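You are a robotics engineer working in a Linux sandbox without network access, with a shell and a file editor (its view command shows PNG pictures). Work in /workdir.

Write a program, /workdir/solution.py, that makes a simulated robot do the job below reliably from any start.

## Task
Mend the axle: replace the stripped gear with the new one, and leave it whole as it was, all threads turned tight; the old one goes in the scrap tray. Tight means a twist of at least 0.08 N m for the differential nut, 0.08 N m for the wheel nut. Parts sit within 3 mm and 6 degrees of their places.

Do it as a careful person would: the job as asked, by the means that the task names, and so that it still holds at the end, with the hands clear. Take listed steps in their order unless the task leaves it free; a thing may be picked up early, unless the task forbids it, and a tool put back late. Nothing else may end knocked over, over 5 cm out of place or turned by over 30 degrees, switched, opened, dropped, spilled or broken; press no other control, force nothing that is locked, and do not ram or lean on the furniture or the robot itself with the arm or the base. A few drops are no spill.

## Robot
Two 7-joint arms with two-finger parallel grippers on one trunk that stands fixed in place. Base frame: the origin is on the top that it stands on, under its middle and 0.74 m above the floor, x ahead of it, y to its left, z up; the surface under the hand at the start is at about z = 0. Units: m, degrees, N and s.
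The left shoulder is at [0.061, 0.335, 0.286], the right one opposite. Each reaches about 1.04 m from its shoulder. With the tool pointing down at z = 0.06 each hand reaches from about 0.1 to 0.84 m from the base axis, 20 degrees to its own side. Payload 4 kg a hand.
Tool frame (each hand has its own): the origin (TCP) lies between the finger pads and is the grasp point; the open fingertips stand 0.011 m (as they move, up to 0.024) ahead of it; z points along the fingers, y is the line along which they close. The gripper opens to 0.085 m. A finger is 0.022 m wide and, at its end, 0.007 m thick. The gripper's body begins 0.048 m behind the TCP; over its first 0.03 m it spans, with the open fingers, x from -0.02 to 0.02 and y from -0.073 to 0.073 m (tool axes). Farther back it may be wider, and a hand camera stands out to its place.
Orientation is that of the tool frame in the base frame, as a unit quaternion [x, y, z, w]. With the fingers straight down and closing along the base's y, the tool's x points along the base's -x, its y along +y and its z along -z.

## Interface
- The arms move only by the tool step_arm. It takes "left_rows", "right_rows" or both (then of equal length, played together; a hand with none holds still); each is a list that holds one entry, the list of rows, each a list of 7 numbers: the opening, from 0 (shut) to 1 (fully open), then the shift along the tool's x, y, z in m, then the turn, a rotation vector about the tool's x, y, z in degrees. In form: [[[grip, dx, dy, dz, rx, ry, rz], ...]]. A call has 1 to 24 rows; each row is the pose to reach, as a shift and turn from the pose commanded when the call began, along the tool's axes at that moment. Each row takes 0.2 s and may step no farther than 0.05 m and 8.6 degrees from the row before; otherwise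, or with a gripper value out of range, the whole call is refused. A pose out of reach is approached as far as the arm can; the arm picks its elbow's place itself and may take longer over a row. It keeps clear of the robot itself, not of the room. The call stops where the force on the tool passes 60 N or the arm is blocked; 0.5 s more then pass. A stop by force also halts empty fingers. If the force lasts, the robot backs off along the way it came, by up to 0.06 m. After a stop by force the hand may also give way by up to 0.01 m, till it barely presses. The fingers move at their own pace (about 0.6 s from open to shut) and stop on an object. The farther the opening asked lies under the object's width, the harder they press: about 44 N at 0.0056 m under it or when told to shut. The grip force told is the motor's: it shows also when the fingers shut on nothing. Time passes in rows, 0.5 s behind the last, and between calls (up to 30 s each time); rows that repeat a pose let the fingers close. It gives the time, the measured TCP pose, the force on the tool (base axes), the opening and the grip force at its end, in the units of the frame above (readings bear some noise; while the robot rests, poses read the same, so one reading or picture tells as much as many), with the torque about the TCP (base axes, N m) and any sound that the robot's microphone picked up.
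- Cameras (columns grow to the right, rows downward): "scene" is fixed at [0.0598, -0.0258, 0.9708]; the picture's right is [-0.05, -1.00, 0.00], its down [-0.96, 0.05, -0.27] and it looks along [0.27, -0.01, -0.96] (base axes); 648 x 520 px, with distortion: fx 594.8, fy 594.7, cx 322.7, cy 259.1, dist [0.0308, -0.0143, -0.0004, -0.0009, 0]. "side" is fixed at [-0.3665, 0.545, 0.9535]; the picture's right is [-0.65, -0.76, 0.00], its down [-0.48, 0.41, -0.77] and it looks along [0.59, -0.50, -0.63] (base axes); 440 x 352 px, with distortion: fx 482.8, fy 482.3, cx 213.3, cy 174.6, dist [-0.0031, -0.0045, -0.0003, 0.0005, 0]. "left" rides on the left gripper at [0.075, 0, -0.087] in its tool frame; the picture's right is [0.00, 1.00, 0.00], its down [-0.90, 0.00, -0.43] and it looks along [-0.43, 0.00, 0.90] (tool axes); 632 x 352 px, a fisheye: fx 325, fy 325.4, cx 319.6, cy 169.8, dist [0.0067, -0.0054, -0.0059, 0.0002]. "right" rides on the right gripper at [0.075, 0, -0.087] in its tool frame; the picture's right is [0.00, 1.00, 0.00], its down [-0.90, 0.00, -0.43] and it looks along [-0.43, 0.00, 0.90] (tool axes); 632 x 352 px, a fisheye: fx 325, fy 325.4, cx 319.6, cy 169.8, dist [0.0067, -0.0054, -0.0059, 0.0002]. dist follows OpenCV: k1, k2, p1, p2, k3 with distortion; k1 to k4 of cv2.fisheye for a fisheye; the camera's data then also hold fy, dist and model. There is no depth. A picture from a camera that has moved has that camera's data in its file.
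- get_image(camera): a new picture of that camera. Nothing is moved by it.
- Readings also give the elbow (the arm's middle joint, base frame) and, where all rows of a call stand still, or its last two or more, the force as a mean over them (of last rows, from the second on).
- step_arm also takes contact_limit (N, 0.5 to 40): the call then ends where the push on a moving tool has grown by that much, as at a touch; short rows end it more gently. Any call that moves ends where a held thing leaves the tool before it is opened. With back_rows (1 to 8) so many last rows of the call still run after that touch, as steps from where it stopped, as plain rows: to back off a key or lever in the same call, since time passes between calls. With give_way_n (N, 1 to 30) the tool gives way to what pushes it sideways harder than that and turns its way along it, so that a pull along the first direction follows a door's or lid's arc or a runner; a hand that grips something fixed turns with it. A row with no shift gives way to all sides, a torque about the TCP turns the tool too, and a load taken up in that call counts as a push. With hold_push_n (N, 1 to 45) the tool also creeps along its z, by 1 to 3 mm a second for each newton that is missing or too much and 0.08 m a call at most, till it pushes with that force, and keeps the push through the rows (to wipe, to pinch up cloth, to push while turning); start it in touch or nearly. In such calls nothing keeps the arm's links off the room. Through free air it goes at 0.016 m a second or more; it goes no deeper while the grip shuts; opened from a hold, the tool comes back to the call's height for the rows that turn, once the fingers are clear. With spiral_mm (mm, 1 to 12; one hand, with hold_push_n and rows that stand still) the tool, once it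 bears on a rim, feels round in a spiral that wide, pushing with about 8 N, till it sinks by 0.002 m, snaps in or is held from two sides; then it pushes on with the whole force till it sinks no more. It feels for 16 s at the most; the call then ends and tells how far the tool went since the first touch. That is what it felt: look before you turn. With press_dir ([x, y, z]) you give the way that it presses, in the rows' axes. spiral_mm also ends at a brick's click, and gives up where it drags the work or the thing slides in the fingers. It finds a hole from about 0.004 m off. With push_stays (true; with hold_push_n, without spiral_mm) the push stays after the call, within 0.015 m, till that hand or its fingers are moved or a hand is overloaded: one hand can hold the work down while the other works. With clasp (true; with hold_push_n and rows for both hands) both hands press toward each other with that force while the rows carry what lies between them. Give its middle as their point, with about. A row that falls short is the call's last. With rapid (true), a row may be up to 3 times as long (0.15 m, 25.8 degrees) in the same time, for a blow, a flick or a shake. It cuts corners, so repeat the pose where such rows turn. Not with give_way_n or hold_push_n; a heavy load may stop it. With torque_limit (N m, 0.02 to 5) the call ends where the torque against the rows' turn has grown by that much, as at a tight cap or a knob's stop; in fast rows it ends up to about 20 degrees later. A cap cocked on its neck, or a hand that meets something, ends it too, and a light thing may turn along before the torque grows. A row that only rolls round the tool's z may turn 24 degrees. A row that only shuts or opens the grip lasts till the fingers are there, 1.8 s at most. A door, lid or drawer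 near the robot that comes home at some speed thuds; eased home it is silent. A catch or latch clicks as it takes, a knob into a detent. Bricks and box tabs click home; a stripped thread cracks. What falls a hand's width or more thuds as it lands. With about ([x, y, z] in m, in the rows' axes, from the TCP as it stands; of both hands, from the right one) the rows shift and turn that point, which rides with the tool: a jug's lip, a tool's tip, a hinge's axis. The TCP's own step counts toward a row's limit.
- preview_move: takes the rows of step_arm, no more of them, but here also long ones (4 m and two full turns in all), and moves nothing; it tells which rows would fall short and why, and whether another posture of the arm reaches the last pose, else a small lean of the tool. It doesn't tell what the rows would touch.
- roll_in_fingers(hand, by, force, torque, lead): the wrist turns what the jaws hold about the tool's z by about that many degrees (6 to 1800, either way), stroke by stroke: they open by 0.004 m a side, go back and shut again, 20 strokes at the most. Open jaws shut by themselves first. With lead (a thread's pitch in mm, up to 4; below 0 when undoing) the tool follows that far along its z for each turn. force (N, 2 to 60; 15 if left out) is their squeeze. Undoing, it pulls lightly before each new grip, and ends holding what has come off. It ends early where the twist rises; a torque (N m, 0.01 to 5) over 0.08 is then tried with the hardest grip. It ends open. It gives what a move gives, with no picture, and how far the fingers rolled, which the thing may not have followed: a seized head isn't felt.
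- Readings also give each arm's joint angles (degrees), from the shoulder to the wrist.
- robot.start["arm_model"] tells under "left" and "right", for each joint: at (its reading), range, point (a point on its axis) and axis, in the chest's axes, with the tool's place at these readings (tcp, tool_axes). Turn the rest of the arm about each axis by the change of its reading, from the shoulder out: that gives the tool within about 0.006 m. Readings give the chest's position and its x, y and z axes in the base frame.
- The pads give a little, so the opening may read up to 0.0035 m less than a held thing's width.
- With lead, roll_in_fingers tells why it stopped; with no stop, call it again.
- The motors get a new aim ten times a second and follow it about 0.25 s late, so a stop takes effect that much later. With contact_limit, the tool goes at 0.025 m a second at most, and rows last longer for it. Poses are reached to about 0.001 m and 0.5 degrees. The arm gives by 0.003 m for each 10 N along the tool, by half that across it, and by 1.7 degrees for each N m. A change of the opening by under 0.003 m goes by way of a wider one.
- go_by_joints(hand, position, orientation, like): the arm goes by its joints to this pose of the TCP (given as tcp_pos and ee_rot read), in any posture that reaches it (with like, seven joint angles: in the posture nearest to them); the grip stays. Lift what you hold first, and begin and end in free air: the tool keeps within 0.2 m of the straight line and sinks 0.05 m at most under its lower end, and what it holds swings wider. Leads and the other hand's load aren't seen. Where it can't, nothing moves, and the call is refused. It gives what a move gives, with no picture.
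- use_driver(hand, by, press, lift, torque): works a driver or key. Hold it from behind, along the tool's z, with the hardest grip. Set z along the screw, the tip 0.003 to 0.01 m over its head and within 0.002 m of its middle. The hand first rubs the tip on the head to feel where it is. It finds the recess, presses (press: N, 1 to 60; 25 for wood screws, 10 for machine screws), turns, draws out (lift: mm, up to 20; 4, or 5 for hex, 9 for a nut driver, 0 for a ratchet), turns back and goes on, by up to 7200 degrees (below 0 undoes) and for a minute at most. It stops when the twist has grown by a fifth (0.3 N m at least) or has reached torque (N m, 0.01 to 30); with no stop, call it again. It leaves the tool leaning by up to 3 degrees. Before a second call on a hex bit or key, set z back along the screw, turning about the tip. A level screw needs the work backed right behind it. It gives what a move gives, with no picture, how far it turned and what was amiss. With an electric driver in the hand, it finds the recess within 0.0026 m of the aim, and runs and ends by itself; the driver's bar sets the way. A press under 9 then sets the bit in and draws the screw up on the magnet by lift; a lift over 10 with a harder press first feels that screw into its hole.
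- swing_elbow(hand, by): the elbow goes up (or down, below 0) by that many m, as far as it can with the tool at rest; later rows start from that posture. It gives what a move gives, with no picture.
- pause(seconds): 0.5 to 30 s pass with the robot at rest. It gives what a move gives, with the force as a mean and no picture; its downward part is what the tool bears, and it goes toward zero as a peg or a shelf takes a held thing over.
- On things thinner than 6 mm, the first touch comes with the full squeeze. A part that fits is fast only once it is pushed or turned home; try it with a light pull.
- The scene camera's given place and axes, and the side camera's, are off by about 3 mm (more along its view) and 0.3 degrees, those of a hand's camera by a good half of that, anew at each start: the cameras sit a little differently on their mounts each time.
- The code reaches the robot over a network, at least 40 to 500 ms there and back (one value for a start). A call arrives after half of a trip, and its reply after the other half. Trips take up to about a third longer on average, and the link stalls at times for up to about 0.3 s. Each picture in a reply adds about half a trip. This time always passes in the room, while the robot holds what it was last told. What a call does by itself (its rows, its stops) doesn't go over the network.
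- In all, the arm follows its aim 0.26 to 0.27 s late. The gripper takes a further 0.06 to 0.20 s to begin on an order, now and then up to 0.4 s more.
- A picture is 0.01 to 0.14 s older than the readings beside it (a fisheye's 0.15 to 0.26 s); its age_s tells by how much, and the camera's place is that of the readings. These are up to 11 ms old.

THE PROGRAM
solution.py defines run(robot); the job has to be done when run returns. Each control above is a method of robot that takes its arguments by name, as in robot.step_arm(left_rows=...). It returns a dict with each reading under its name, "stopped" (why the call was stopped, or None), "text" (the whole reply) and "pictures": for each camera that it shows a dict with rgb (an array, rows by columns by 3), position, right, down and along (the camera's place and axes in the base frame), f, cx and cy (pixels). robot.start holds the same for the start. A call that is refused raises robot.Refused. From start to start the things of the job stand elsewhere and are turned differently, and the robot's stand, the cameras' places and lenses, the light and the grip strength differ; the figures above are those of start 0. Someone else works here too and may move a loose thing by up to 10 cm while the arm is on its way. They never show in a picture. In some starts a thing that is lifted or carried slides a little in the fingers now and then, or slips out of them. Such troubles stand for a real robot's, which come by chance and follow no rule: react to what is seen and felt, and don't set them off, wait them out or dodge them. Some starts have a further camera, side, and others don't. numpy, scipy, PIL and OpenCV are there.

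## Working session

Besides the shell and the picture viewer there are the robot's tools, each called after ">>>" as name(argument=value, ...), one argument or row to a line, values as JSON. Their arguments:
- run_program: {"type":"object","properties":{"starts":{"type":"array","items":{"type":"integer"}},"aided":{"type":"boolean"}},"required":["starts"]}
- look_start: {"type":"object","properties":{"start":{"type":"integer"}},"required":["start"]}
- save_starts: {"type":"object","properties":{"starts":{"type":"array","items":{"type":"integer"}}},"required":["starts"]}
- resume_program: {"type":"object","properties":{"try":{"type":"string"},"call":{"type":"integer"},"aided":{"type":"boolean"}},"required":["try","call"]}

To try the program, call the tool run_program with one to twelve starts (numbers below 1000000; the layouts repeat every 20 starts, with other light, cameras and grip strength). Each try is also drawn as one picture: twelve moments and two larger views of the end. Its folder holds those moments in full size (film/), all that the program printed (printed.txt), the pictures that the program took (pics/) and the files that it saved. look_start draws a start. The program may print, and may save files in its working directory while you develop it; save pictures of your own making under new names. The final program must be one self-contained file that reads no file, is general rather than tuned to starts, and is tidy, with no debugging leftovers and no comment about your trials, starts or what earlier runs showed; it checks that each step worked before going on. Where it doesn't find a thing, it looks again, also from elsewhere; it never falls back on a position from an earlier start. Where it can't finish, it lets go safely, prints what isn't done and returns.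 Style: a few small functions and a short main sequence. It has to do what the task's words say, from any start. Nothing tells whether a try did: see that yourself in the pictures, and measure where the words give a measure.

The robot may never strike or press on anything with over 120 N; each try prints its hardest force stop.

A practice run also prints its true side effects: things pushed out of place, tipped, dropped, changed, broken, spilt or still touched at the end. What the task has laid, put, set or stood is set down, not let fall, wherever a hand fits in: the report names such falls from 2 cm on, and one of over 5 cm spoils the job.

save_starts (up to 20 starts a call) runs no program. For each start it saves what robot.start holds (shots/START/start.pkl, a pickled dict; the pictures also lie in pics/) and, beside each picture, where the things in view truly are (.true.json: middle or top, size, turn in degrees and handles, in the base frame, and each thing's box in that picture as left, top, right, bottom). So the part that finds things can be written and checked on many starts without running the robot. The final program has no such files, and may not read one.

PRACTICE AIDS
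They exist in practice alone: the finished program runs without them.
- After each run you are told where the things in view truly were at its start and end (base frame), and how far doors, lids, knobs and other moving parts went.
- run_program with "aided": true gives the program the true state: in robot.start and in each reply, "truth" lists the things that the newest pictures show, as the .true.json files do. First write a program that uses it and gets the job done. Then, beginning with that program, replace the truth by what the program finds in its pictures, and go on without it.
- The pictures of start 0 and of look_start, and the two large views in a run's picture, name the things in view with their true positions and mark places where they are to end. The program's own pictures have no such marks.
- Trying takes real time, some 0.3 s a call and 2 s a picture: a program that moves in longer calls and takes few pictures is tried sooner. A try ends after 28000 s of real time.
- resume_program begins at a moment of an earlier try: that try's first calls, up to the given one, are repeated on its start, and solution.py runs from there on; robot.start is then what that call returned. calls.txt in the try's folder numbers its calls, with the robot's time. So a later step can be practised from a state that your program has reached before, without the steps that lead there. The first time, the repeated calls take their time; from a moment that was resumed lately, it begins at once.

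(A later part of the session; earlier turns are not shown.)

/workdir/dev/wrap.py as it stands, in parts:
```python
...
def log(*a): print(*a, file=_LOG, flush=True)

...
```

```bash
cd /workdir; d=runs/014_start3; tail -n +172 $d/log.txt | sed -e 's/ J\[.*\] ey[-0-9.]*//' -e 's/row \([0-9]*\) (left hand)://' | cut -c1-200 | grep -v "PIC\|travel" | head -200
```

```text
145 t329 take_off/lift_off/go L [133.1  40.1  77.4] yaw180 tl[-0.1  0. ] F[0.6, -0.1, 1.2] Mz0.04 g49.1/39  
146 t331 take_off/lift_off/go L [132.9  39.2 168. ] yaw180 tl[-0.1  0. ] F[-0.3, -0.3, 0.6] Mz0.02 g49.1/39  
        T stripped gear [0.166, -0.137, 0.15] yaw -121.0 tilt 1 [0.146, 0.154]
        HELD stripped gear [-0.2  0.  -0.3] tilt 1
149 t336 scrap/set_down/go L [ 167.9 -138.7   42.7] yaw149 tl[0.1 0.1] F[-0.1, 0.0, 0.6] Mz0.02 g49.1/38  
150 t338 scrap/set_down/go L [ 167.5 -137.9   28.5] yaw149 tl[0.1 0.1] F[-0.2, 0.0, 1.1] Mz0.0 g49.1/39  TOUCH 
151 t340 scrap/set_down/let_go/set_gap L [ 167.5 -137.9   28.4] yaw149 tl[0.1 0.1] F[0.2, -0.3, -0.1] Mz-0.03 g67.1/0  
152 t341 scrap/set_down/go L [ 166.7 -137.4   73.6] yaw149 tl[0.1 0.1] F[0.2, 0.4, 0.2] Mz-0.01 g67.1/0  
        T stripped gear [0.167, -0.138, 0.01] yaw -121.0 tilt 0 [0.006, 0.014]
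154 t343 pick_up/hand_for/go L [ 167.5 -138.4  239.9] yaw149 tl[0.1 0.1] F[0.3, -0.5, 0.6] Mz0.05 g67.1/0  
155 t350 pick_up/hand_for/repose L [299.9 379.8 329.8] yaw180 tl[-0.1 -0.2] F[-0.1, 0.5, -0.5] Mz-0.02 g67.1/0  
156 t354 pick_up/hand_for/repose R [192.8  40.6 260. ] yaw180 tl[-0.  -0.2] F[0.3, -0.4, 1.2] Mz0.0 g85.1/0  
159 t358 pick_up/go R [147.5 204.9  73.1] yaw-180 tl[-0.   0.3] F[0.0, -0.4, -0.1] Mz0.0 g67.4/0  
161 t360 pick_up/grip/reach/go R [148.8 205.5  43.6] yaw-180 tl[-0.   0.3] F[-0.1, -0.2, 1.0] Mz0.02 g67.4/0  
162 t361 pick_up/grip/reach/go R [148.1 205.9  43.5] yaw-180 tl[-0.   0.3] F[0.5, -0.2, 0.6] Mz0.0 g67.4/0  
163 t362 pick_up/grip/reach/go R [147.9 204.6  43.8] yaw-180 tl[-0.   0.3] F[-0.2, 0.1, 0.2] Mz-0.02 g67.4/0  
164 t363 pick_up/grip/reach/go R [147.9 204.7  42.5] yaw-180 tl[-0.   0.3] F[0.7, 0.1, 0.2] Mz-0.01 g67.4/0  
165 t364 pick_up/grip/go R [148.2 204.6  37.4] yaw-180 tl[-0.   0.3] F[0.2, -0.2, 0.3] Mz-0.05 g67.4/0  
166 t365 pick_up/grip/reach/go R [148.2 204.8  37.5] yaw-180 tl[-0.   0.3] F[0.3, -0.4, 0.4] Mz-0.03 g67.4/0  
167 t367 pick_up/grip/set_gap R [147.3 205.5  37.6] yaw-180 tl[-0.   0.3] F[0.1, -1.0, -0.7] Mz-0.01 g49.5/39  
168 t369 pick_up/go R [148.5 205.2  57.4] yaw-180 tl[ 0.  -0.2] F[-0.3, -0.5, -0.2] Mz0.01 g49.5/39  
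        T new gear [0.134, 0.04, 0.149] yaw -90.0 tilt 1 [0.145, 0.153]
        HELD new gear [ 0.3 -0.3  0.5] tilt 1
172 t374 put_on/over_shaft/reach/go R [132.6  40.4 146.4] yaw-180 tl[0. 0.] F[0.3, 0.3, 0.1] Mz0.0 g49.5/39  
173 t375 put_on/over_shaft/reach/go R [132.5  40.2 146.4] yaw-180 tl[0. 0.] F[-0.7, -0.1, 0.5] Mz0.02 g49.5/39  
174 t380 put_on/slide_down/go R [132.4  39.7  92.1] yaw-180 tl[0. 0.] F[0.8, 1.0, -0.9] Mz0.0 g49.5/39 row 21 (right hand): TOUCH 
175 t387 put_on/slide_down R [132.9  39.4  74.6] yaw-180 tl[-0.2  0.9] F[-0.9, 0.1, 0.9] Mz-0.03 g49.5/39 row 2 (right hand): it sank and bears again, or is held from two sides ['the right tool went s
176 t388 put_on/let_go/set_gap R [133.1  39.4  74.6] yaw-180 tl[-0.2  0.9] F[0.2, -0.3, -0.8] Mz-0.02 g67.2/0  
177 t390 put_on/go R [133.5  40.  168.1] yaw-180 tl[-0.2  1. ] F[0.4, 0.3, 1.3] Mz0.02 g67.2/0  
        T new gear [0.133, 0.04, 0.056] yaw -90.0 tilt 0 [0.052, 0.06]
179 t392 pick_up/hand_for/go R [134.4  40.1 240.6] yaw-180 tl[-0.2  1. ] F[0.4, 0.4, -0.8] Mz0.0 g67.2/0  
180 t397 pick_up/hand_for/repose R [ 299.7 -320.3  420.3] yaw-180 tl[ 0.1 -0.2] F[0.4, -0.1, 0.1] Mz-0.03 g67.2/0  
181 t402 pick_up/hand_for/repose L [192.9  40.  259.9] yaw180 tl[-0.1  0. ] F[0.2, 0.7, -0.2] Mz0.01 g67.1/0  
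184 t406 pick_up/go L [277.4  -9.4  68.2] yaw180 tl[-0.1  0. ] F[0.1, 0.6, -0.2] Mz0.01 g40.2/0  
186 t408 pick_up/grip/reach/go L [277.2  -9.1  43.7] yaw-180 tl[-0.1  0.1] F[0.3, -0.6, -0.9] Mz0.01 g40.2/0  
187 t409 pick_up/grip/reach/go L [277.9 -10.   44.2] yaw180 tl[-0.1  0. ] F[0.5, -0.1, 0.0] Mz-0.02 g40.2/0  
188 t410 pick_up/grip/reach/go L [276.8 -10.4  43.8] yaw180 tl[-0.1  0. ] F[0.8, 0.1, 0.3] Mz0.0 g40.2/0  
189 t411 pick_up/grip/go L [277.6 -10.   32.1] yaw180 tl[-0.1  0. ] F[0.7, 0.9, -1.3] Mz-0.01 g40.2/0  
190 t412 pick_up/grip/reach/go L [277.6 -10.1  32.4] yaw180 tl[-0.1  0. ] F[0.7, -0.2, 0.2] Mz-0.03 g40.2/0  
191 t414 pick_up/grip/set_gap L [277.6 -10.   32.2] yaw180 tl[-0.1  0. ] F[0.3, 0.1, 0.0] Mz0.0 g22.0/39  
192 t415 pick_up/go L [277.3 -10.3  52.8] yaw180 tl[-0.1  0. ] F[0.2, 0.1, -0.2] Mz-0.02 g22.0/39  
        T differential hub [0.133, 0.041, 0.145] yaw -90.0 tilt 1 [0.137, 0.153]
        HELD differential hub [ 0.2 -0.2 -0.1] tilt 1
196 t420 put_on/over_shaft/reach/go L [132.   39.7 154. ] yaw180 tl[0.1 0. ] F[0.5, -0.3, -0.1] Mz0.01 g22.0/39  
197 t422 put_on/over_shaft/reach/go L [132.2  39.5 154.4] yaw-180 tl[ 0.1 -0.1] F[0.1, 0.3, 0.5] Mz0.02 g22.0/39  
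198 t424 put_on/slide_down/go L [132.5  39.9 130.8] yaw180 tl[0.1 0. ] F[1.4, 0.3, 0.2] Mz-0.02 g22.0/39  TOUCH 
199 t430 put_on/slide_down L [133.2  39.8  90.1] yaw180 tl[0.  0.3] F[-0.3, 0.3, 0.0] Mz-0.01 g22.0/39  it sank and bears again, or is held from two sides ['the left tool went since the first touch: [
200 t431 put_on/let_go/set_gap L [133.2  39.8  90. ] yaw180 tl[0.  0.3] F[0.6, 0.0, 0.8] Mz0.01 g39.4/0  
201 t433 put_on/go L [133.6  39.7 167.8] yaw180 tl[0.1 0.3] F[-0.7, 1.3, -0.2] Mz0.0 g39.4/0  
        T differential hub [0.133, 0.04, 0.068] yaw -90.0 tilt 0 [0.06, 0.076]
205 t437 pick_up/go L [275.7  39.2  58.6] yaw180 tl[ 0.1 -0. ] F[0.0, -1.3, 0.7] Mz-0.01 g35.6/0  
        T thrust bearing [0.284, -0.014, 0.005] yaw -93.0 tilt 0 [0.002, 0.008]
210 t443 pick_up/go L [283.6 -14.7  58.3] yaw180 tl[ 0.1 -0. ] F[-0.4, 0.1, -0.6] Mz0.0 g35.6/0  
212 t444 pick_up/grip/reach/go L [284.2 -13.4  33.8] yaw180 tl[0.1 0.1] F[0.3, -0.9, -0.2] Mz-0.01 g35.6/0  
213 t446 pick_up/grip/go L [283.4 -14.   28.4] yaw180 tl[ 0.1 -0. ] F[0.4, 0.8, -0.3] Mz0.03 g35.6/0  
214 t447 pick_up/grip/reach/go L [283.4 -13.9  28.4] yaw180 tl[ 0.1 -0. ] F[0.9, 0.6, 0.9] Mz0.01 g35.6/0  
215 t448 pick_up/grip/set_gap L [283.4 -13.9  28.4] yaw180 tl[ 0.1 -0. ] F[0.0, 0.3, 0.1] Mz-0.05 g18.0/29  
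216 t450 pick_up/go L [283.9 -13.8  48.4] yaw180 tl[0.1 0. ] F[-0.1, 0.1, -0.7] Mz0.0 g18.0/29  
        T thrust bearing [0.135, 0.04, 0.145] yaw -94.0 tilt 2 [0.142, 0.149]
        HELD thrust bearing [ 0.9  0.5 -0.2] tilt 2
220 t455 put_on/over_shaft/reach/go L [132.1  40.2 150.1] yaw-180 tl[-0.1  0.1] F[0.3, 0.2, 0.6] Mz0.01 g18.0/29  
221 t459 put_on/slide_down/go L [132.6  40.  101.9] yaw-180 tl[-0.1  0.1] F[0.1, -0.8, 0.2] Mz-0.01 g18.0/28  TOUCH 
222 t460 put_on/let_go/set_gap L [132.6  40.1 101.9] yaw-180 tl[-0.1  0.1] F[0.3, -0.1, -0.7] Mz0.01 g35.5/0  
223 t462 put_on/go L [133.2  39.8 168.7] yaw-180 tl[-0.1  0.1] F[-0.3, 0.1, 0.3] Mz0.02 g35.5/0  
        T thrust bearing [0.133, 0.04, 0.079] yaw -94.0 tilt 0 [0.076, 0.082]
227 t467 pick_up/go L [228.7 -60.3  62.4] yaw180 tl[-0.1  0. ] F[0.0, -1.1, -0.8] Mz0.0 g33.2/0  
229 t468 pick_up/grip/reach/go L [228.3 -59.8  39.1] yaw-180 tl[-0.1  0.1] F[-0.2, 0.2, 0.0] Mz0.02 g33.2/0  
230 t469 pick_up/grip/go L [227.4 -60.4  27.9] yaw180 tl[-0.1  0. ] F[0.1, -0.4, -0.9] Mz0.01 g33.2/0  
231 t470 pick_up/grip/reach/go L [228.3 -59.6  29.4] yaw180 tl[-0.1  0. ] F[0.7, -0.2, -0.6] Mz0.0 g33.2/0  
232 t472 pick_up/grip/reach/go L [227.2 -60.5  28.4] yaw180 tl[-0.1  0. ] F[-0.3, 0.1, -0.3] Mz0.0 g33.2/0  
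233 t473 pick_up/grip/set_gap L [227.2 -60.4  28.4] yaw180 tl[-0.1  0. ] F[-0.7, 0.2, 0.6] Mz-0.02 g15.5/27  
234 t474 pick_up/go L [228.4 -59.9  49.1] yaw180 tl[-0.1  0. ] F[0.1, -0.8, -0.3] Mz0.0 g15.5/27  
        T differential spring [0.133, 0.04, 0.148] yaw -90.0 tilt 0 [0.143, 0.154]
        HELD differential spring [ 0.4 -0.2 -0.6] tilt 0
238 t479 put_on/over_shaft/reach/go L [131.8  40.4 149.2] yaw180 tl[-0.1  0. ] F[0.1, 0.3, 0.1] Mz0.02 g15.5/26  
239 t480 put_on/over_shaft/reach/go L [132.6  39.4 149.7] yaw180 tl[-0.1  0. ] F[-0.8, 0.5, -0.1] Mz0.01 g15.5/27  
240 t484 put_on/slide_down/go L [133.   40.  107.8] yaw-180 tl[ 0.2 -0.2] F[-0.8, 0.7, 0.9] Mz0.02 g15.5/26  TOUCH 
241 t486 put_on/let_go/set_gap L [133.   40.  107.7] yaw-180 tl[ 0.2 -0.2] F[-0.1, 0.4, -0.8] Mz0.0 g33.2/0  
242 t488 put_on/go L [132.6  40.2 168.3] yaw-180 tl[ 0.2 -0.3] F[0.2, -0.7, -0.8] Mz0.0 g33.2/0  
        T differential spring [0.134, 0.04, 0.088] yaw -90.0 tilt 0 [0.082, 0.093]
246 t492 pick_up/go L [226.5  -8.8  60.9] yaw-180 tl[-0.1  0.1] F[-0.5, 1.2, 0.2] Mz-0.04 g37.3/0  
248 t493 pick_up/grip/reach/go L [227.3  -9.8  37. ] yaw-180 tl[-0.1  0.1] F[-0.6, 0.8, 0.2] Mz0.0 g37.3/0  
249 t494 pick_up/grip/go L [227.3  -9.9  28.8] yaw-180 tl[-0.1  0.1] F[-1.4, 0.1, -0.7] Mz-0.02 g37.3/0  
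250 t495 pick_up/grip/reach/go L [227.3  -9.9  29. ] yaw-180 tl[-0.1  0.1] F[1.0, -0.3, -0.4] Mz0.01 g37.3/0  
251 t497 pick_up/grip/set_gap L [227.4 -11.5  28.6] yaw-180 tl[-0.1  0.1] F[0.3, 0.3, 0.4] Mz-0.02 g19.6/40  
252 t499 pick_up/go L [227.6 -10.   48.4] yaw-180 tl[-0.1 -0. ] F[-0.4, 0.8, -0.2] Mz0.03 g19.6/39  
        T differential nut [0.133, 0.039, 0.146] yaw -47.0 tilt 1 [0.141, 0.151]
        HELD differential nut [-1.2  0.6  0. ] tilt 1
257 t505 screw_on/over_shaft/reach/go L [132.3  41.  150.1] yaw-100 tl[0.1 0.1] F[-1.0, 0.0, -0.5] Mz0.01 g19.6/40  
258 t508 screw_on/slide_down/go L [133.2  41.2 127.4] yaw-100 tl[ 0.1 -0.1] F[0.8, 0.5, -0.8] Mz0.02 g19.6/40  TOUCH 
259 t517 screw_on/turn L [132.4  41.  125.8] yaw-52 tl[ 0.1 -0.1] F[0.3, -0.8, 4.4] Mz0.01 g19.3/40  
260 t518 screw_on/go L [132.4  41.  125.8] yaw-52 tl[-0.1 -0.1] F[0.7, -2.6, -8.9] Mz0.0 g19.3/40  
261 t525 screw_on/regrip L [132.8  39.5 127.3] yaw-100 tl[0.2 0.1] F[-1.7, 0.6, 0.0] Mz0.02 g37.2/0  
262 t530 screw_on/turn L [133.2  39.7 126.8] yaw-52 tl[-0.   0.3] F[-1.4, 4.0, 0.1] Mz0.02 g19.8/16  
        done 624
263 t535 screw_on/regrip L [132.8  39.2 126. ] yaw-100 tl[ 0.2 -0. ] F[0.9, -0.6, 0.7] Mz-0.02 g37.6/0  
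264 t540 screw_on/turn L [133.1  39.7 126. ] yaw-53 tl[0.1 0.1] F[-2.6, 2.4, 0.9] Mz-0.01 g19.5/15  
        done 936
265 t546 screw_on/regrip L [133.   40.  124.8] yaw-100 tl[ 0.1 -0.1] F[0.6, 0.7, 0.2] Mz-0.01 g37.4/0  
266 t551 screw_on/turn L [133.   40.1 124.8] yaw-53 tl[-0.1  0.1] F[-1.2, 1.6, 0.8] Mz-0.01 g19.7/16  
        done 1248
267 t557 screw_on/regrip L [132.7  39.8 123.8] yaw-100 tl[ 0.1 -0.1] F[-0.2, 0.6, -0.2] Mz0.01 g37.5/0  
268 t562 screw_on/turn L [133.1  40.  122.9] yaw-52 tl[0.1 0.1] F[-1.2, 1.9, 0.3] Mz-0.04 g19.4/19  
        done 1560
269 t568 screw_on/regrip L [133.5  40.1 122.6] yaw-101 tl[ 0.1 -0.1] F[-0.7, -0.3, 0.7] Mz0.02 g37.6/0  
270 t573 screw_on/turn L [132.9  40.  121.7] yaw-52 tl[-0.1  0.1] F[-1.9, 0.6, -0.4] Mz-0.04 g19.7/19  
        done 1872
271 t579 screw_on/regrip L [132.8  40.5 121.4] yaw-100 tl[0.3 0.2] F[-0.4, 0.0, -0.2] Mz-0.01 g37.7/0  
272 t583 screw_on/turn L [132.8  39.9 121.2] yaw42 tl[ 0.3 -0.1] F[1.5, -1.6, 0.7] Mz-0.02 g19.8/19  
        done 2090
273 t588 screw_on/regrip L [133.2  39.8 121.1] yaw-100 tl[0.1 0.1] F[-0.2, 0.7, 0.5] Mz0.01 g37.6/0  
274 t592 screw_on/turn L [132.8  39.9 121. ] yaw-161 tl[0.2 0.2] F[-0.2, -0.6, 0.9] Mz0.0 g19.7/20  the torque grew by the amount asked 
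        done 2150
275 t593 screw_on/tighten L [132.8  40.  121. ] yaw-164 tl[0.2 0. ] F[-0.9, 0.0, -0.1] Mz0.06 g19.7/40  
276 t594 screw_on/tighten L [132.8  40.1 121. ] yaw-169 tl[ 0.2 -0.1] F[-0.1, 0.7, -0.2] Mz0.16 g19.7/40  
277 t596 screw_on/tighten L [132.8  40.1 121. ] yaw-169 tl[ 0.2 -0.1] F[-0.3, 0.8, 0.4] Mz0.14 g19.7/40  
278 t597 screw_on/tighten L [132.8  40.1 121. ] yaw-173 tl[ 0.2 -0.1] F[0.9, -0.3, 0.1] Mz0.08 g19.7/40  
279 t599 screw_on/tighten L [132.8  40.  121. ] yaw-176 tl[0.3 0.2] F[-0.2, 1.3, 0.9] Mz0.21 g19.7/40  
280 t600 screw_on/tighten L [132.8  40.  121. ] yaw-177 tl[0.3 0.2] F[-0.7, -0.3, -1.0] Mz0.13 g19.7/40  
281 t602 screw_on/tighten L [133.1  40.  121. ] yaw180 tl[0.6 0.2] F[1.0, 0.0, 0.5] Mz0.2 g19.7/39  
282 t603 screw_on/set_gap L [133.   40.  120.9] yaw179 tl[0.5 0.2] F[0.5, 0.4, 0.9] Mz0.0 g37.6/0  
283 t604 screw_on/go L [133.   40.5 168.7] yaw179 tl[0.1 0.2] F[-0.3, 0.6, 0.3] Mz-0.02 g37.6/0  
        T differential nut [0.133, 0.04, 0.098] yaw -48.0 tilt 0 [0.094, 0.103]
287 t608 pick_up/go L [228.  119.1  95.3] yaw180 tl[-0.1  0.1] F[0.1, 1.1, 0.1] Mz-0.02 g72.3/0  
289 t610 pick_up/grip/reach/go L [228.2 119.   64.4] yaw-180 tl[-0.1  0.2] F[0.3, -0.3, -0.5] Mz-0.02 g72.3/0  
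290 t612 pick_up/grip/go L [228.  119.2  36.1] yaw-180 tl[-0.1  0.2] F[-0.8, -0.4, 0.7] Mz-0.02 g72.3/0  
291 t613 pick_up/grip/reach/go L [228.1 118.9  36.5] yaw-180 tl[-0.1  0.1] F[-0.3, -0.8, 0.1] Mz0.0 g72.3/0  
292 t615 pick_up/grip/set_gap L [228.2 118.8  36.5] yaw-180 tl[-0.1  0.2] F[-0.5, -0.7, -0.4] Mz0.02 g53.5/39  
293 t616 pick_up/go L [228.4 118.1  56.7] yaw-180 tl[-0.   0.1] F[-0.1, -0.5, -0.4] Mz0.01 g53.5/39  
        T foam wheel [0.133, 0.04, 0.156] yaw -83.0 tilt 0 [0.134, 0.178]
        HELD foam wheel [ 0.6 -0.1  0.1] tilt 0
297 t621 put_on/over_shaft/reach/go L [132.4  40.4 158.7] yaw-180 tl[-0.1 -0.1] F[-0.4, 0.5, 0.3] Mz-0.01 g53.5/39  
298 t626 put_on/slide_down/go L [133.3  40.3  98.4] yaw-180 tl[0. 0.] F[-1.0, -1.3, 1.0] Mz0.0 g53.5/39  TOUCH 
299 t628 put_on/let_go/set_gap L [133.3  40.3  98.3] yaw-180 tl[0. 0.] F[1.0, 0.8, 0.1] Mz0.01 g72.6/0  
300 t630 put_on/go L [133.4  40.  168.2] yaw-180 tl[ 0.  -0.1] F[0.0, 0.0, 0.1] Mz-0.02 g72.6/0  
        T foam wheel [0.133, 0.04, 0.086] yaw -82.0 tilt 0 [0.064, 0.108]
304 t634 pick_up/go L [228.3  40.3  64. ] yaw180 tl[-0.1  0.1] F[-0.2, 0.7, 0.3] Mz0.01 g37.6/0  
306 t635 pick_up/grip/reach/go L [229.2  40.1  39.1] yaw180 tl[0.  0.1] F[0.6, 0.5, -0.4] Mz0.0 g37.6/0  
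307 t636 pick_up/grip/reach/go L [228.1  39.2  39.7] yaw180 tl[0. 0.] F[-0.4, 0.3, 0.2] Mz0.0 g37.6/0  
308 t637 pick_up/grip/reach/go L [227.4  40.1  39.5] yaw180 tl[0. 0.] F[-0.5, 0.2, -0.1] Mz0.02 g37.6/0  
309 t638 pick_up/grip/go L [228.3  40.1  29.2] yaw180 tl[0. 0.] F[-1.0, 0.0, 0.2] Mz0.0 g37.6/0  
310 t639 pick_up/grip/reach/go L [228.1  40.2  29.3] yaw180 tl[0. 0.] F[-0.6, 0.3, 0.2] Mz-0.01 g37.6/0  
311 t641 pick_up/grip/set_gap L [228.1  40.1  29.2] yaw180 tl[-0.1  0. ] F[0.5, 0.0, 0.0] Mz-0.01 g19.7/40  
312 t643 pick_up/go L [227.6  40.7  48.9] yaw180 tl[-0.1  0. ] F[0.2, -0.1, 0.2] Mz-0.03 g19.7/40  
        T wheel nut [0.132, 0.04, 0.146] yaw -54.0 tilt 0 [0.14, 0.152]
        HELD wheel nut [-0.2 -0.4  0.5] tilt 0
317 t650 screw_on/over_shaft/reach/go L [133.9  40.5 150.6] yaw-100 tl[-0.  -0.2] F[-0.2, -0.2, 0.9] Mz0.02 g19.7/40  
318 t650 screw_on/over_shaft/reach/go L [133.1  39.7 150.8] yaw-100 tl[ 0.1 -0.2] F[0.4, 0.5, 0.6] Mz0.0 g19.7/40  
319 t651 screw_on/over_shaft/reach/go L [133.2  39.7 151.7] yaw-100 tl[ 0.1 -0.2] F[0.6, 0.6, -0.4] Mz0.01 g19.7/40  
320 t653 screw_on/slide_down/go L [133.   40.3 140.5] yaw-100 tl[-0.2 -0.1] F[-0.3, 0.2, 1.4] Mz0.02 g19.7/40  TOUCH 
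321 t662 screw_on/turn L [133.   39.9 139.6] yaw-52 tl[0.  0.4] F[-3.3, 2.3, 3.4] Mz-0.02 g19.7/40  
322 t664 screw_on/go L [133.   39.8 139.6] yaw-52 tl[-0.   0.5] F[-1.6, 0.9, -8.7] Mz-0.02 g19.7/40  
323 t670 screw_on/regrip L [133.5  40.3 140. ] yaw-100 tl[-0.  -0.2] F[0.6, -0.4, -0.7] Mz0.0 g37.4/0  
324 t675 screw_on/turn L [133.   40.1 139.9] yaw-52 tl[-0.1  0.3] F[-4.2, 3.8, -0.2] Mz-0.01 g19.8/19  
        done 624
325 t681 screw_on/regrip L [133.5  39.8 138.9] yaw-100 tl[0.3 0.2] F[0.3, 0.5, 1.3] Mz0.0 g37.5/0  
326 t687 screw_on/turn L [133.1  39.8 139.3] yaw-53 tl[-0.1  0.4] F[-3.9, 2.6, 1.2] Mz0.0 g19.5/15  
        done 936
327 t692 screw_on/regrip L [133.1  39.7 138.7] yaw-100 tl[0.  0.2] F[0.8, -0.3, -0.2] Mz0.02 g37.6/0  
328 t698 screw_on/turn L [133.4  39.6 139.1] yaw-52 tl[ 0.1 -0.1] F[-2.7, 2.4, 2.3] Mz-0.01 g19.3/15  
        done 1248
329 t703 screw_on/regrip L [132.9  39.7 137.6] yaw-100 tl[0.3 0.1] F[-0.4, -0.4, 0.4] Mz0.02 g37.5/0  
330 t708 screw_on/turn L [133.2  39.8 138.1] yaw-53 tl[0.1 0.2] F[-1.6, 1.9, 1.4] Mz0.0 g19.2/16  
        done 1560
331 t714 screw_on/regrip L [133.   40.  137.1] yaw-100 tl[ 0.2 -0. ] F[0.9, -0.4, 0.0] Mz0.0 g37.9/0  
332 t719 screw_on/turn L [133.   39.9 136.5] yaw-52 tl[0.2 0.2] F[-1.7, 2.1, 1.2] Mz-0.07 g19.2/20  
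        done 1872
333 t725 screw_on/regrip L [133.2  39.3 136.4] yaw-100 tl[0.4 0.3] F[-0.5, -0.1, 0.1] Mz-0.01 g37.5/0  
334 t729 screw_on/turn L [132.8  39.8 135.7] yaw41 tl[0.2 0.2] F[-2.0, -0.8, -1.0] Mz-0.04 g19.5/19  
        done 2090
335 t734 screw_on/regrip L [133.1  40.1 135.9] yaw-100 tl[0.2 0.1] F[-0.3, -1.0, -0.3] Mz0.02 g37.7/0  
336 t737 screw_on/turn L [132.8  40.  135.8] yaw-168 tl[0.2 0.1] F[-0.5, 0.4, 0.3] Mz-0.01 g19.6/19  the torque grew by the amount asked 
        done 2158
337 t739 screw_on/tighten L [132.8  40.  135.8] yaw-172 tl[ 0.4 -0.1] F[-0.6, 0.1, 1.1] Mz0.12 g19.6/40  
338 t740 screw_on/tighten L [132.8  40.  135.8] yaw-176 tl[ 0.3 -0.1] F[-0.8, 0.1, 0.2] Mz0.07 g19.6/40  
339 t742 screw_on/tighten L [132.8  40.  135.8] yaw-180 tl[ 0.3 -0.1] F[0.4, -0.7, -0.1] Mz0.1 g19.6/40  
340 t743 screw_on/tighten L [132.8  40.1 135.8] yaw177 tl[ 0.3 -0.2] F[-0.3, 0.8, 0.5] Mz0.14 g19.6/40  
341 t745 screw_on/tighten L [133.1  39.9 135.7] yaw173 tl[0.2 0.2] F[0.3, -0.2, 0.4] Mz0.18 g19.6/40  
342 t746 screw_on/tighten L [133.1  39.9 135.7] yaw173 tl[0.2 0.2] F[-0.6, 0.3, 0.2] Mz0.15 g19.6/40  
343 t747 screw_on/set_gap L [133.   39.9 135.7] yaw172 tl[0.2 0.2] F[0.7, -0.3, -0.1] Mz0.01 g37.7/0  
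344 t748 screw_on/go L [133.   40.2 168.2] yaw172 tl[0.2 0.1] F[0.1, 0.9, -0.7] Mz-0.02 g37.7/0  
        T wheel nut [0.133, 0.04, 0.115] yaw -55.0 tilt 0 [0.109, 0.121]
346 t752 go L [280.6  80.1 299.8] yaw180 tl[14.8  0.2] F[0.2, 0.7, 1.3] Mz0.0 g37.7/0  
wall 1014 began 74826
```

View /workdir/runs/014_start3/film.png

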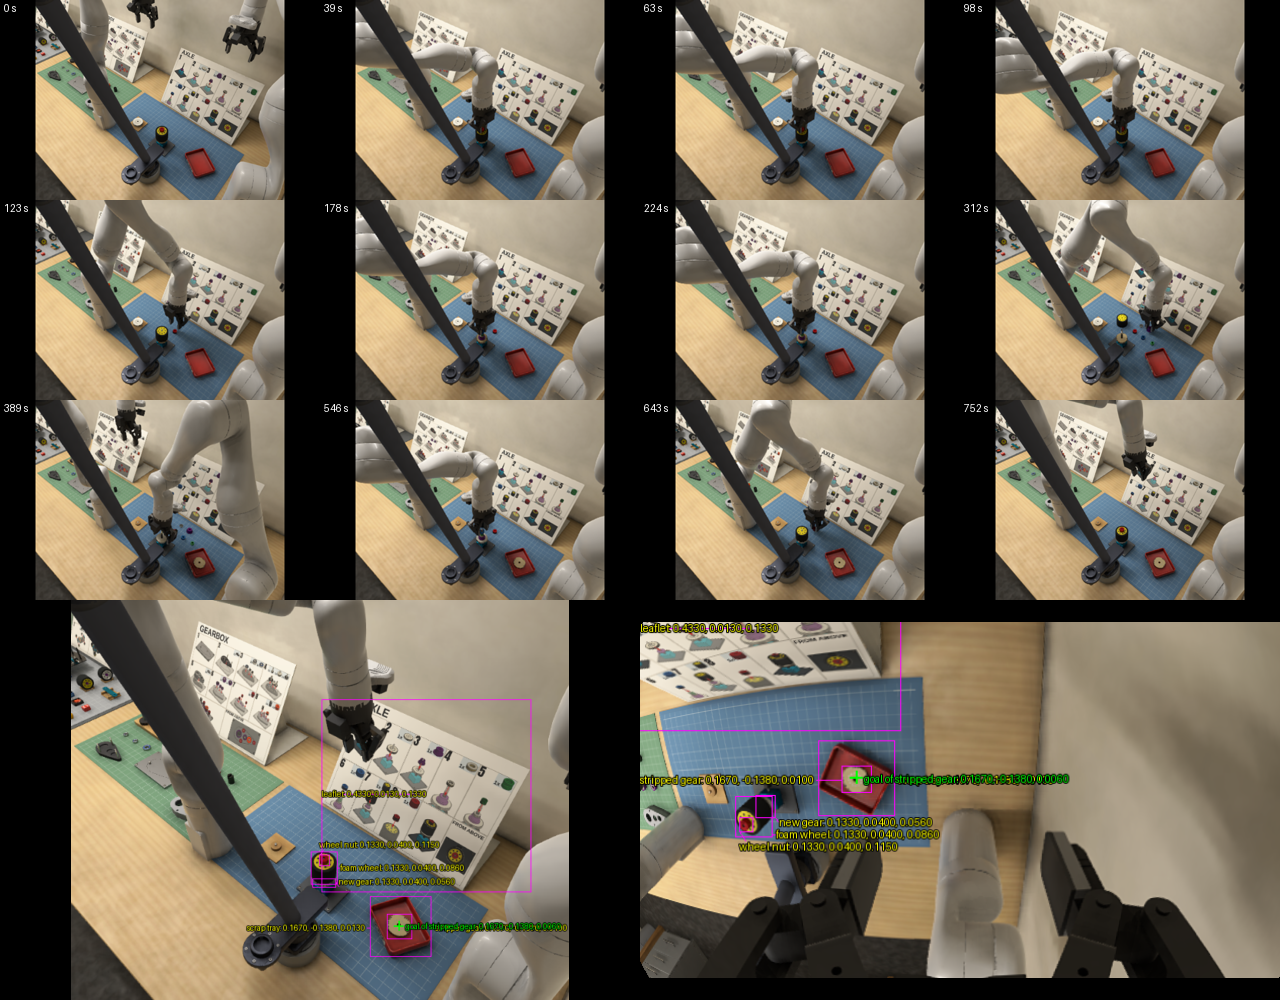

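```bash
cd /workdir; cat > dev/brief.sh <<'EOF'
#!/bin/bash
# usage: brief.sh rundir  -> compact log
sed -e 's/ J\[.*\] ey[-0-9.]*//' -e 's/row \([0-9]*\) (\(left\|right\) hand)://' $1/log.txt | cut -c1-${W:-190}
EOF
chmod +x dev/brief.sh
```

```text
(no output)
```

>>> run_program(
  starts=[1,2,4,9],
  aided=true,
)

```text
start 1: the program ran to its end; ended at 759 s after 400 calls; force stops 0; side effects: none; picture: runs/015_start1/film.png
truly, at the start (base frame, m): new gear middle [0.248, 0.155, 0.019], turned -90.0 degrees; foam wheel middle [0.233, -0.01, 0.086], turned -90.0 degrees; wheel nut middle [0.233, -0.01, 0.115], turned -90.0 degrees; stripped gear middle [0.233, -0.01, 0.056], turned -90.0 degrees; scrap tray top [0.34, -0.116, 0.006], turned 128.0 degrees; leaflet middle [0.539, 0.021, 0.133], turned -92.0 degrees; scrap tray middle [0.34, -0.116, 0.013], turned -52.0 degrees; drive cup middle [0.333, 0.42, 0.015], turned -90.0 degrees; small bearing carrier middle [0.26, 0.38, 0.008], turned -90.0 degrees
truly, at the end (base frame, m): new gear middle [0.233, -0.01, 0.056], turned -90.0 degrees; foam wheel middle [0.233, -0.01, 0.086], turned -90.0 degrees; wheel nut middle [0.233, -0.01, 0.115], turned -77.0 degrees; stripped gear middle [0.339, -0.115, 0.01], turned -45.0 degrees; scrap tray top [0.34, -0.116, 0.006], turned 128.0 degrees; leaflet middle [0.539, 0.021, 0.133], turned -92.0 degrees; scrap tray middle [0.34, -0.116, 0.013], turned -52.0 degrees; small bearing carrier middle [0.26, 0.38, 0.008], turned -90.0 degrees; drive cup middle [0.333, 0.42, 0.015], turned -90.0 degrees; upper gear case middle [0.178, 0.409, 0.013], turned -90.0 degrees
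done

start 2: the program ran to its end; ended at 664 s after 350 calls; force stops 0; side effects: none; picture: runs/015_start2/film.png
truly, at the start (base frame, m): new gear middle [0.298, 0.155, 0.019], turned -90.0 degrees; foam wheel middle [0.283, -0.01, 0.086], turned -90.0 degrees; wheel nut middle [0.283, -0.01, 0.115], turned -90.0 degrees; stripped gear middle [0.283, -0.01, 0.056], turned -90.0 degrees; scrap tray top [0.321, -0.194, 0.006], turned 61.0 degrees; scrap tray middle [0.321, -0.194, 0.013], turned -119.0 degrees; leaflet middle [0.596, -0.005, 0.133], turned -89.0 degrees
truly, at the end (base frame, m): new gear middle [0.283, -0.01, 0.056], turned -90.0 degrees; foam wheel middle [0.283, -0.01, 0.086], turned -90.0 degrees; wheel nut middle [0.283, -0.01, 0.115], turned -68.0 degrees; stripped gear middle [0.319, -0.193, 0.01], turned -119.0 degrees; scrap tray top [0.321, -0.194, 0.006], turned 61.0 degrees; leaflet middle [0.596, -0.005, 0.133], turned -89.0 degrees; scrap tray middle [0.321, -0.194, 0.013], turned -119.0 degrees; small bearing carrier middle [0.31, 0.38, 0.008], turned -90.0 degrees; upper gear case middle [0.228, 0.409, 0.013], turned -90.0 degrees
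done

start 4: the program ran to its end; ended at 707 s after 388 calls; force stops 0; side effects: none; picture: runs/015_start4/film.png
truly, at the start (base frame, m): new gear middle [0.298, 0.205, 0.019], turned -90.0 degrees; foam wheel middle [0.283, 0.04, 0.086], turned -90.0 degrees; wheel nut middle [0.283, 0.04, 0.115], turned -90.0 degrees; stripped gear middle [0.283, 0.04, 0.056], turned -90.0 degrees; scrap tray top [0.256, -0.088, 0.006], turned 76.0 degrees; scrap tray middle [0.256, -0.088, 0.013], turned -104.0 degrees; leaflet middle [0.581, 0.093, 0.133], turned -90.0 degrees
truly, at the end (base frame, m): new gear middle [0.283, 0.04, 0.056], turned -89.0 degrees; foam wheel middle [0.283, 0.04, 0.086], turned -90.0 degrees; wheel nut middle [0.283, 0.04, 0.115], turned -67.0 degrees; stripped gear middle [0.255, -0.088, 0.01], turned -104.0 degrees; scrap tray top [0.256, -0.088, 0.006], turned 76.0 degrees; scrap tray middle [0.256, -0.088, 0.013], turned -104.0 degrees; leaflet middle [0.581, 0.093, 0.133], turned -90.0 degrees
done

start 9: the program ran to its end; ended at 755 s after 368 calls; force stops 0; side effects: none; picture: runs/015_start9/film.png
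truly, at the start (base frame, m): new gear middle [0.348, 0.205, 0.019], turned -90.0 degrees; foam wheel middle [0.333, 0.04, 0.086], turned -90.0 degrees; wheel nut middle [0.333, 0.04, 0.115], turned -90.0 degrees; stripped gear middle [0.333, 0.04, 0.056], turned -90.0 degrees; scrap tray top [0.419, -0.063, 0.006], turned 73.0 degrees; scrap tray middle [0.419, -0.063, 0.013], turned -107.0 degrees; leaflet middle [0.639, 0.068, 0.133], turned -93.0 degrees; small bearing carrier middle [0.36, 0.43, 0.008], turned -90.0 degrees
truly, at the end (base frame, m): new gear middle [0.333, 0.04, 0.056], turned -90.0 degrees; foam wheel middle [0.333, 0.04, 0.086], turned -90.0 degrees; wheel nut middle [0.333, 0.04, 0.115], turned -63.0 degrees; stripped gear middle [0.419, -0.063, 0.01], turned -107.0 degrees; scrap tray top [0.419, -0.063, 0.006], turned 73.0 degrees; scrap tray middle [0.419, -0.063, 0.013], turned -107.0 degrees; leaflet middle [0.639, 0.068, 0.133], turned -93.0 degrees
done
```

```bash
cd /workdir; for d in $(ls -d runs/* | tail -4); do echo == $d; grep -h "HELD\|NOT DONE\|wall\|REFUSED" $d/log.txt | cut -c1-80 | paste - - - | sed 's/  */ /g'; done
```

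```text
== runs/015_start1
 HELD wheel nut [-0.5 -0. 0.9] tilt 0	 HELD foam wheel [ 0.7 0.1 -0.6] tilt 1	 HELD differential nut [-0. -0.3 0.4] tilt 0
 HELD differential spring [-0.5 -0.4 -1. ] tilt 0	 HELD thrust bearing [0.3 0.5 0.2] tilt 0	 HELD differential hub [ 0.1 0.6 -0.7] tilt 0
 HELD stripped gear [-0.5 -0. -0.9] tilt 0	 HELD new gear [-0.2 -0. -1.7] tilt 1	 HELD differential hub [ 0.8 0.1 -0.3] tilt 0
 HELD thrust bearing [-0.3 0.2 -0.1] tilt 0	 HELD differential spring [ 1.1 -0.2 -1.6] tilt 0	 HELD differential nut [ 0.3 -0.3 -0.8] tilt 0
 HELD foam wheel [ 0. -0.1 -0.2] tilt 0	 HELD wheel nut [-1. -0.2 -0.4] tilt 0	wall 1137 began 76017
== runs/015_start2
 HELD wheel nut [ 0.7 -0.1 -0.1] tilt 1	 HELD foam wheel [ 0.3 -0.4 -0. ] tilt 0	 HELD differential nut [-0.6 -0.2 0.8] tilt 0
 HELD differential spring [ 0.2 0.6 -0.8] tilt 1	 HELD thrust bearing [-0. 0.3 -0.1] tilt 0	 HELD differential hub [-0.1 0.3 0.5] tilt 0
 HELD stripped gear [-0.9 0.5 0.1] tilt 1	 HELD new gear [-0.1 -0.6 0.6] tilt 1	 HELD differential hub [1.8 0.4 0.2] tilt 0
 HELD thrust bearing [-1.2 -0. 0.4] tilt 0	 HELD differential spring [ 1.2 0.4 -1. ] tilt 2	 HELD differential nut [-0.2 -0. -0.7] tilt 0
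 HELD foam wheel [-0.4 -0.3 0.3] tilt 0	 HELD wheel nut [-0. 0.2 -0.6] tilt 0	wall 1001 began 76017
== runs/015_start4
 HELD wheel nut [ 0.4 -0.2 -0. ] tilt 0	 HELD foam wheel [0.6 0.3 0.6] tilt 0	 HELD differential nut [-0.6 -0.2 0.7] tilt 0
 HELD differential spring [-0.6 0.5 -0.4] tilt 1	 HELD thrust bearing [-0.5 0.4 -0.1] tilt 1	 HELD differential hub [1. 0.4 0.2] tilt 1
 HELD stripped gear [-1.1 -0.3 -0. ] tilt 1	 HELD new gear [0.6 0.2 0.5] tilt 1	 HELD differential hub [ 0.6 0.3 -0.3] tilt 0
 HELD thrust bearing [ 0.1 0.2 -0.2] tilt 0	 HELD differential spring [ 0.8 -0.2 0. ] tilt 0	 HELD differential nut [ 0.6 -0.4 -0.2] tilt 0
 HELD foam wheel [ 0.2 0.3 -0.3] tilt 0	 HELD wheel nut [ 1.2 0.2 -0.8] tilt 0	wall 1050 began 76017
== runs/015_start9
 HELD wheel nut [-0.8 -0.3 -0.1] tilt 0	 HELD foam wheel [ 0.2 -0.5 0.4] tilt 1	 HELD differential nut [-0.4 -0.1 0. ] tilt 0
 HELD differential spring [-0.5 0.6 0.2] tilt 0	 HELD thrust bearing [-0.5 -0.3 0.3] tilt 1	 HELD differential hub [-0.1 -0.1 -0.1] tilt 0
 HELD stripped gear [-0.5 -0.2 -0.8] tilt 1	 HELD new gear [-0.4 0.2 -0.6] tilt 2	 HELD differential hub [ 0.2 0.6 -0. ] tilt 0
 HELD thrust bearing [ 0.1 0.4 -1.2] tilt 0	 HELD differential spring [ 0.5 -0.5 -1. ] tilt 1	 HELD differential nut [-0.2 0.5 -0.3] tilt 0
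 HELD foam wheel [0.5 0.1 0.8] tilt 0	 HELD wheel nut [-0.3 0.5 -0.1] tilt 0	wall 1109 began 76017
```

```bash
cd /workdir; cat > dev/moves.py <<'EOF'
import sys, re, numpy as np
for d in sys.argv[1:]:
    last = {}; prev = ''; print('==', d)
    for l in open(d + '/log.txt'):
        m = re.match(r'\s+T (.*?) \[(.*?)\] yaw (\S+) tilt (\S+) \[(.*?)\]', l)
        if m:
            p = np.array(eval(m[2])); n = m[1]; t = float(m[4])
            if n in last and last[n][2] < 0.03 and p[2] < 0.03 and np.linalg.norm(p - last[n]) > 0.004: print('   moved', n, last[n], p, round(np.linalg.norm(p - last[n]), 3), 'tilt', t, '|', prev[:70].strip())
            elif t > 3: print('   tilted', n, p, t, '|', prev[:70].strip())
            last[n] = p
        elif 'HELD' in l:
            v = np.array(eval(re.sub(r'(?<=[\d.])\s+(?=[-\d])', ',', re.search(r'\[.*\]', l)[0])))
            if np.abs(v).max() > 2: print('  ', l.strip())
        elif 'NOT DONE' in l or 'REFUSED' in l or 'blocked' in l: print('  ', l.strip()[:200])
        elif re.match(r'\s*\d+ t', l): prev = l
EOF
python3 dev/moves.py runs/015*; for d in runs/015*; do grep -h "tighten" $d/log.txt | sed -e 's/.*yaw\([-0-9]*\).*Mz\([-0-9.]*\) g[0-9.]*\/\([0-9]*\).*/\1:\2/' | tr '\n' ' '; grep -h "done" $d/log.txt | tr -d ' \n'; echo; done
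```

```text
== runs/015_start1
== runs/015_start2
== runs/015_start4
== runs/015_start9
-149:0.09 -152:0.1 -156:0.07 -161:0.13 -164:0.11 -169:0.01 -173:0.05 -177:0.07 180:0.13 176:0.09 171:0.14 167:0.13 164:0.07 159:0.1 -94:0.12 -98:0.06 -102:0.08 -106:0.06 -110:0.2 -110:0.19 -110:0.17 -148:0.04 -152:0.07 -156:0.12 -160:0.09 -164:0.16 -164:0.14 -168:0.14 -172:0.12 -176:0.06 -180:0.07 176:0.13 172:0.04 168:0.0 164:0.1 -93:0.15 -97:0.01 -101:0.04 -105:0.09 -109:0.14 -113:0.23 done624done936done1248done1560done1872done2090done2147done2150done624done936done1248done1560done1872done2090done2146done2148
-140:0.12 -144:0.1 -148:0.14 -152:0.17 -152:0.12 -156:0.2 -139:0.12 -143:0.11 -147:0.06 -151:0.18 -151:0.1 -155:0.22 done624done936done1248done1560done1872done2090done2145done624done936done1248done1560done1872done2090done2144
-139:0.1 -143:0.11 -147:0.1 -150:0.11 -154:0.16 -154:0.18 -154:0.16 -138:0.08 -142:0.12 -146:0.13 -150:0.09 -154:0.15 -158:0.1 -162:0.04 -166:0.05 -170:0.07 -174:0.08 -178:0.18 -178:0.05 178:0.11 174:0.01 -84:0.15 -88:0.07 -92:0.12 -96:-0.01 -100:0.06 -104:0.13 -108:0.23 -108:0.15 done624done936done1248done1560done1872done2090done2148done624done936done1248done1560done1872done2090done2148done2151
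-135:0.07 -139:0.1 -143:0.13 -147:0.15 -151:0.15 -155:0.17 -134:0.08 -138:0.07 -142:0.11 -146:0.07 -150:0.17 -150:0.17 -150:0.13 done624done936done1248done1560done1872done2090done2150done624done936done1248done1560done1872done2090done2149
```

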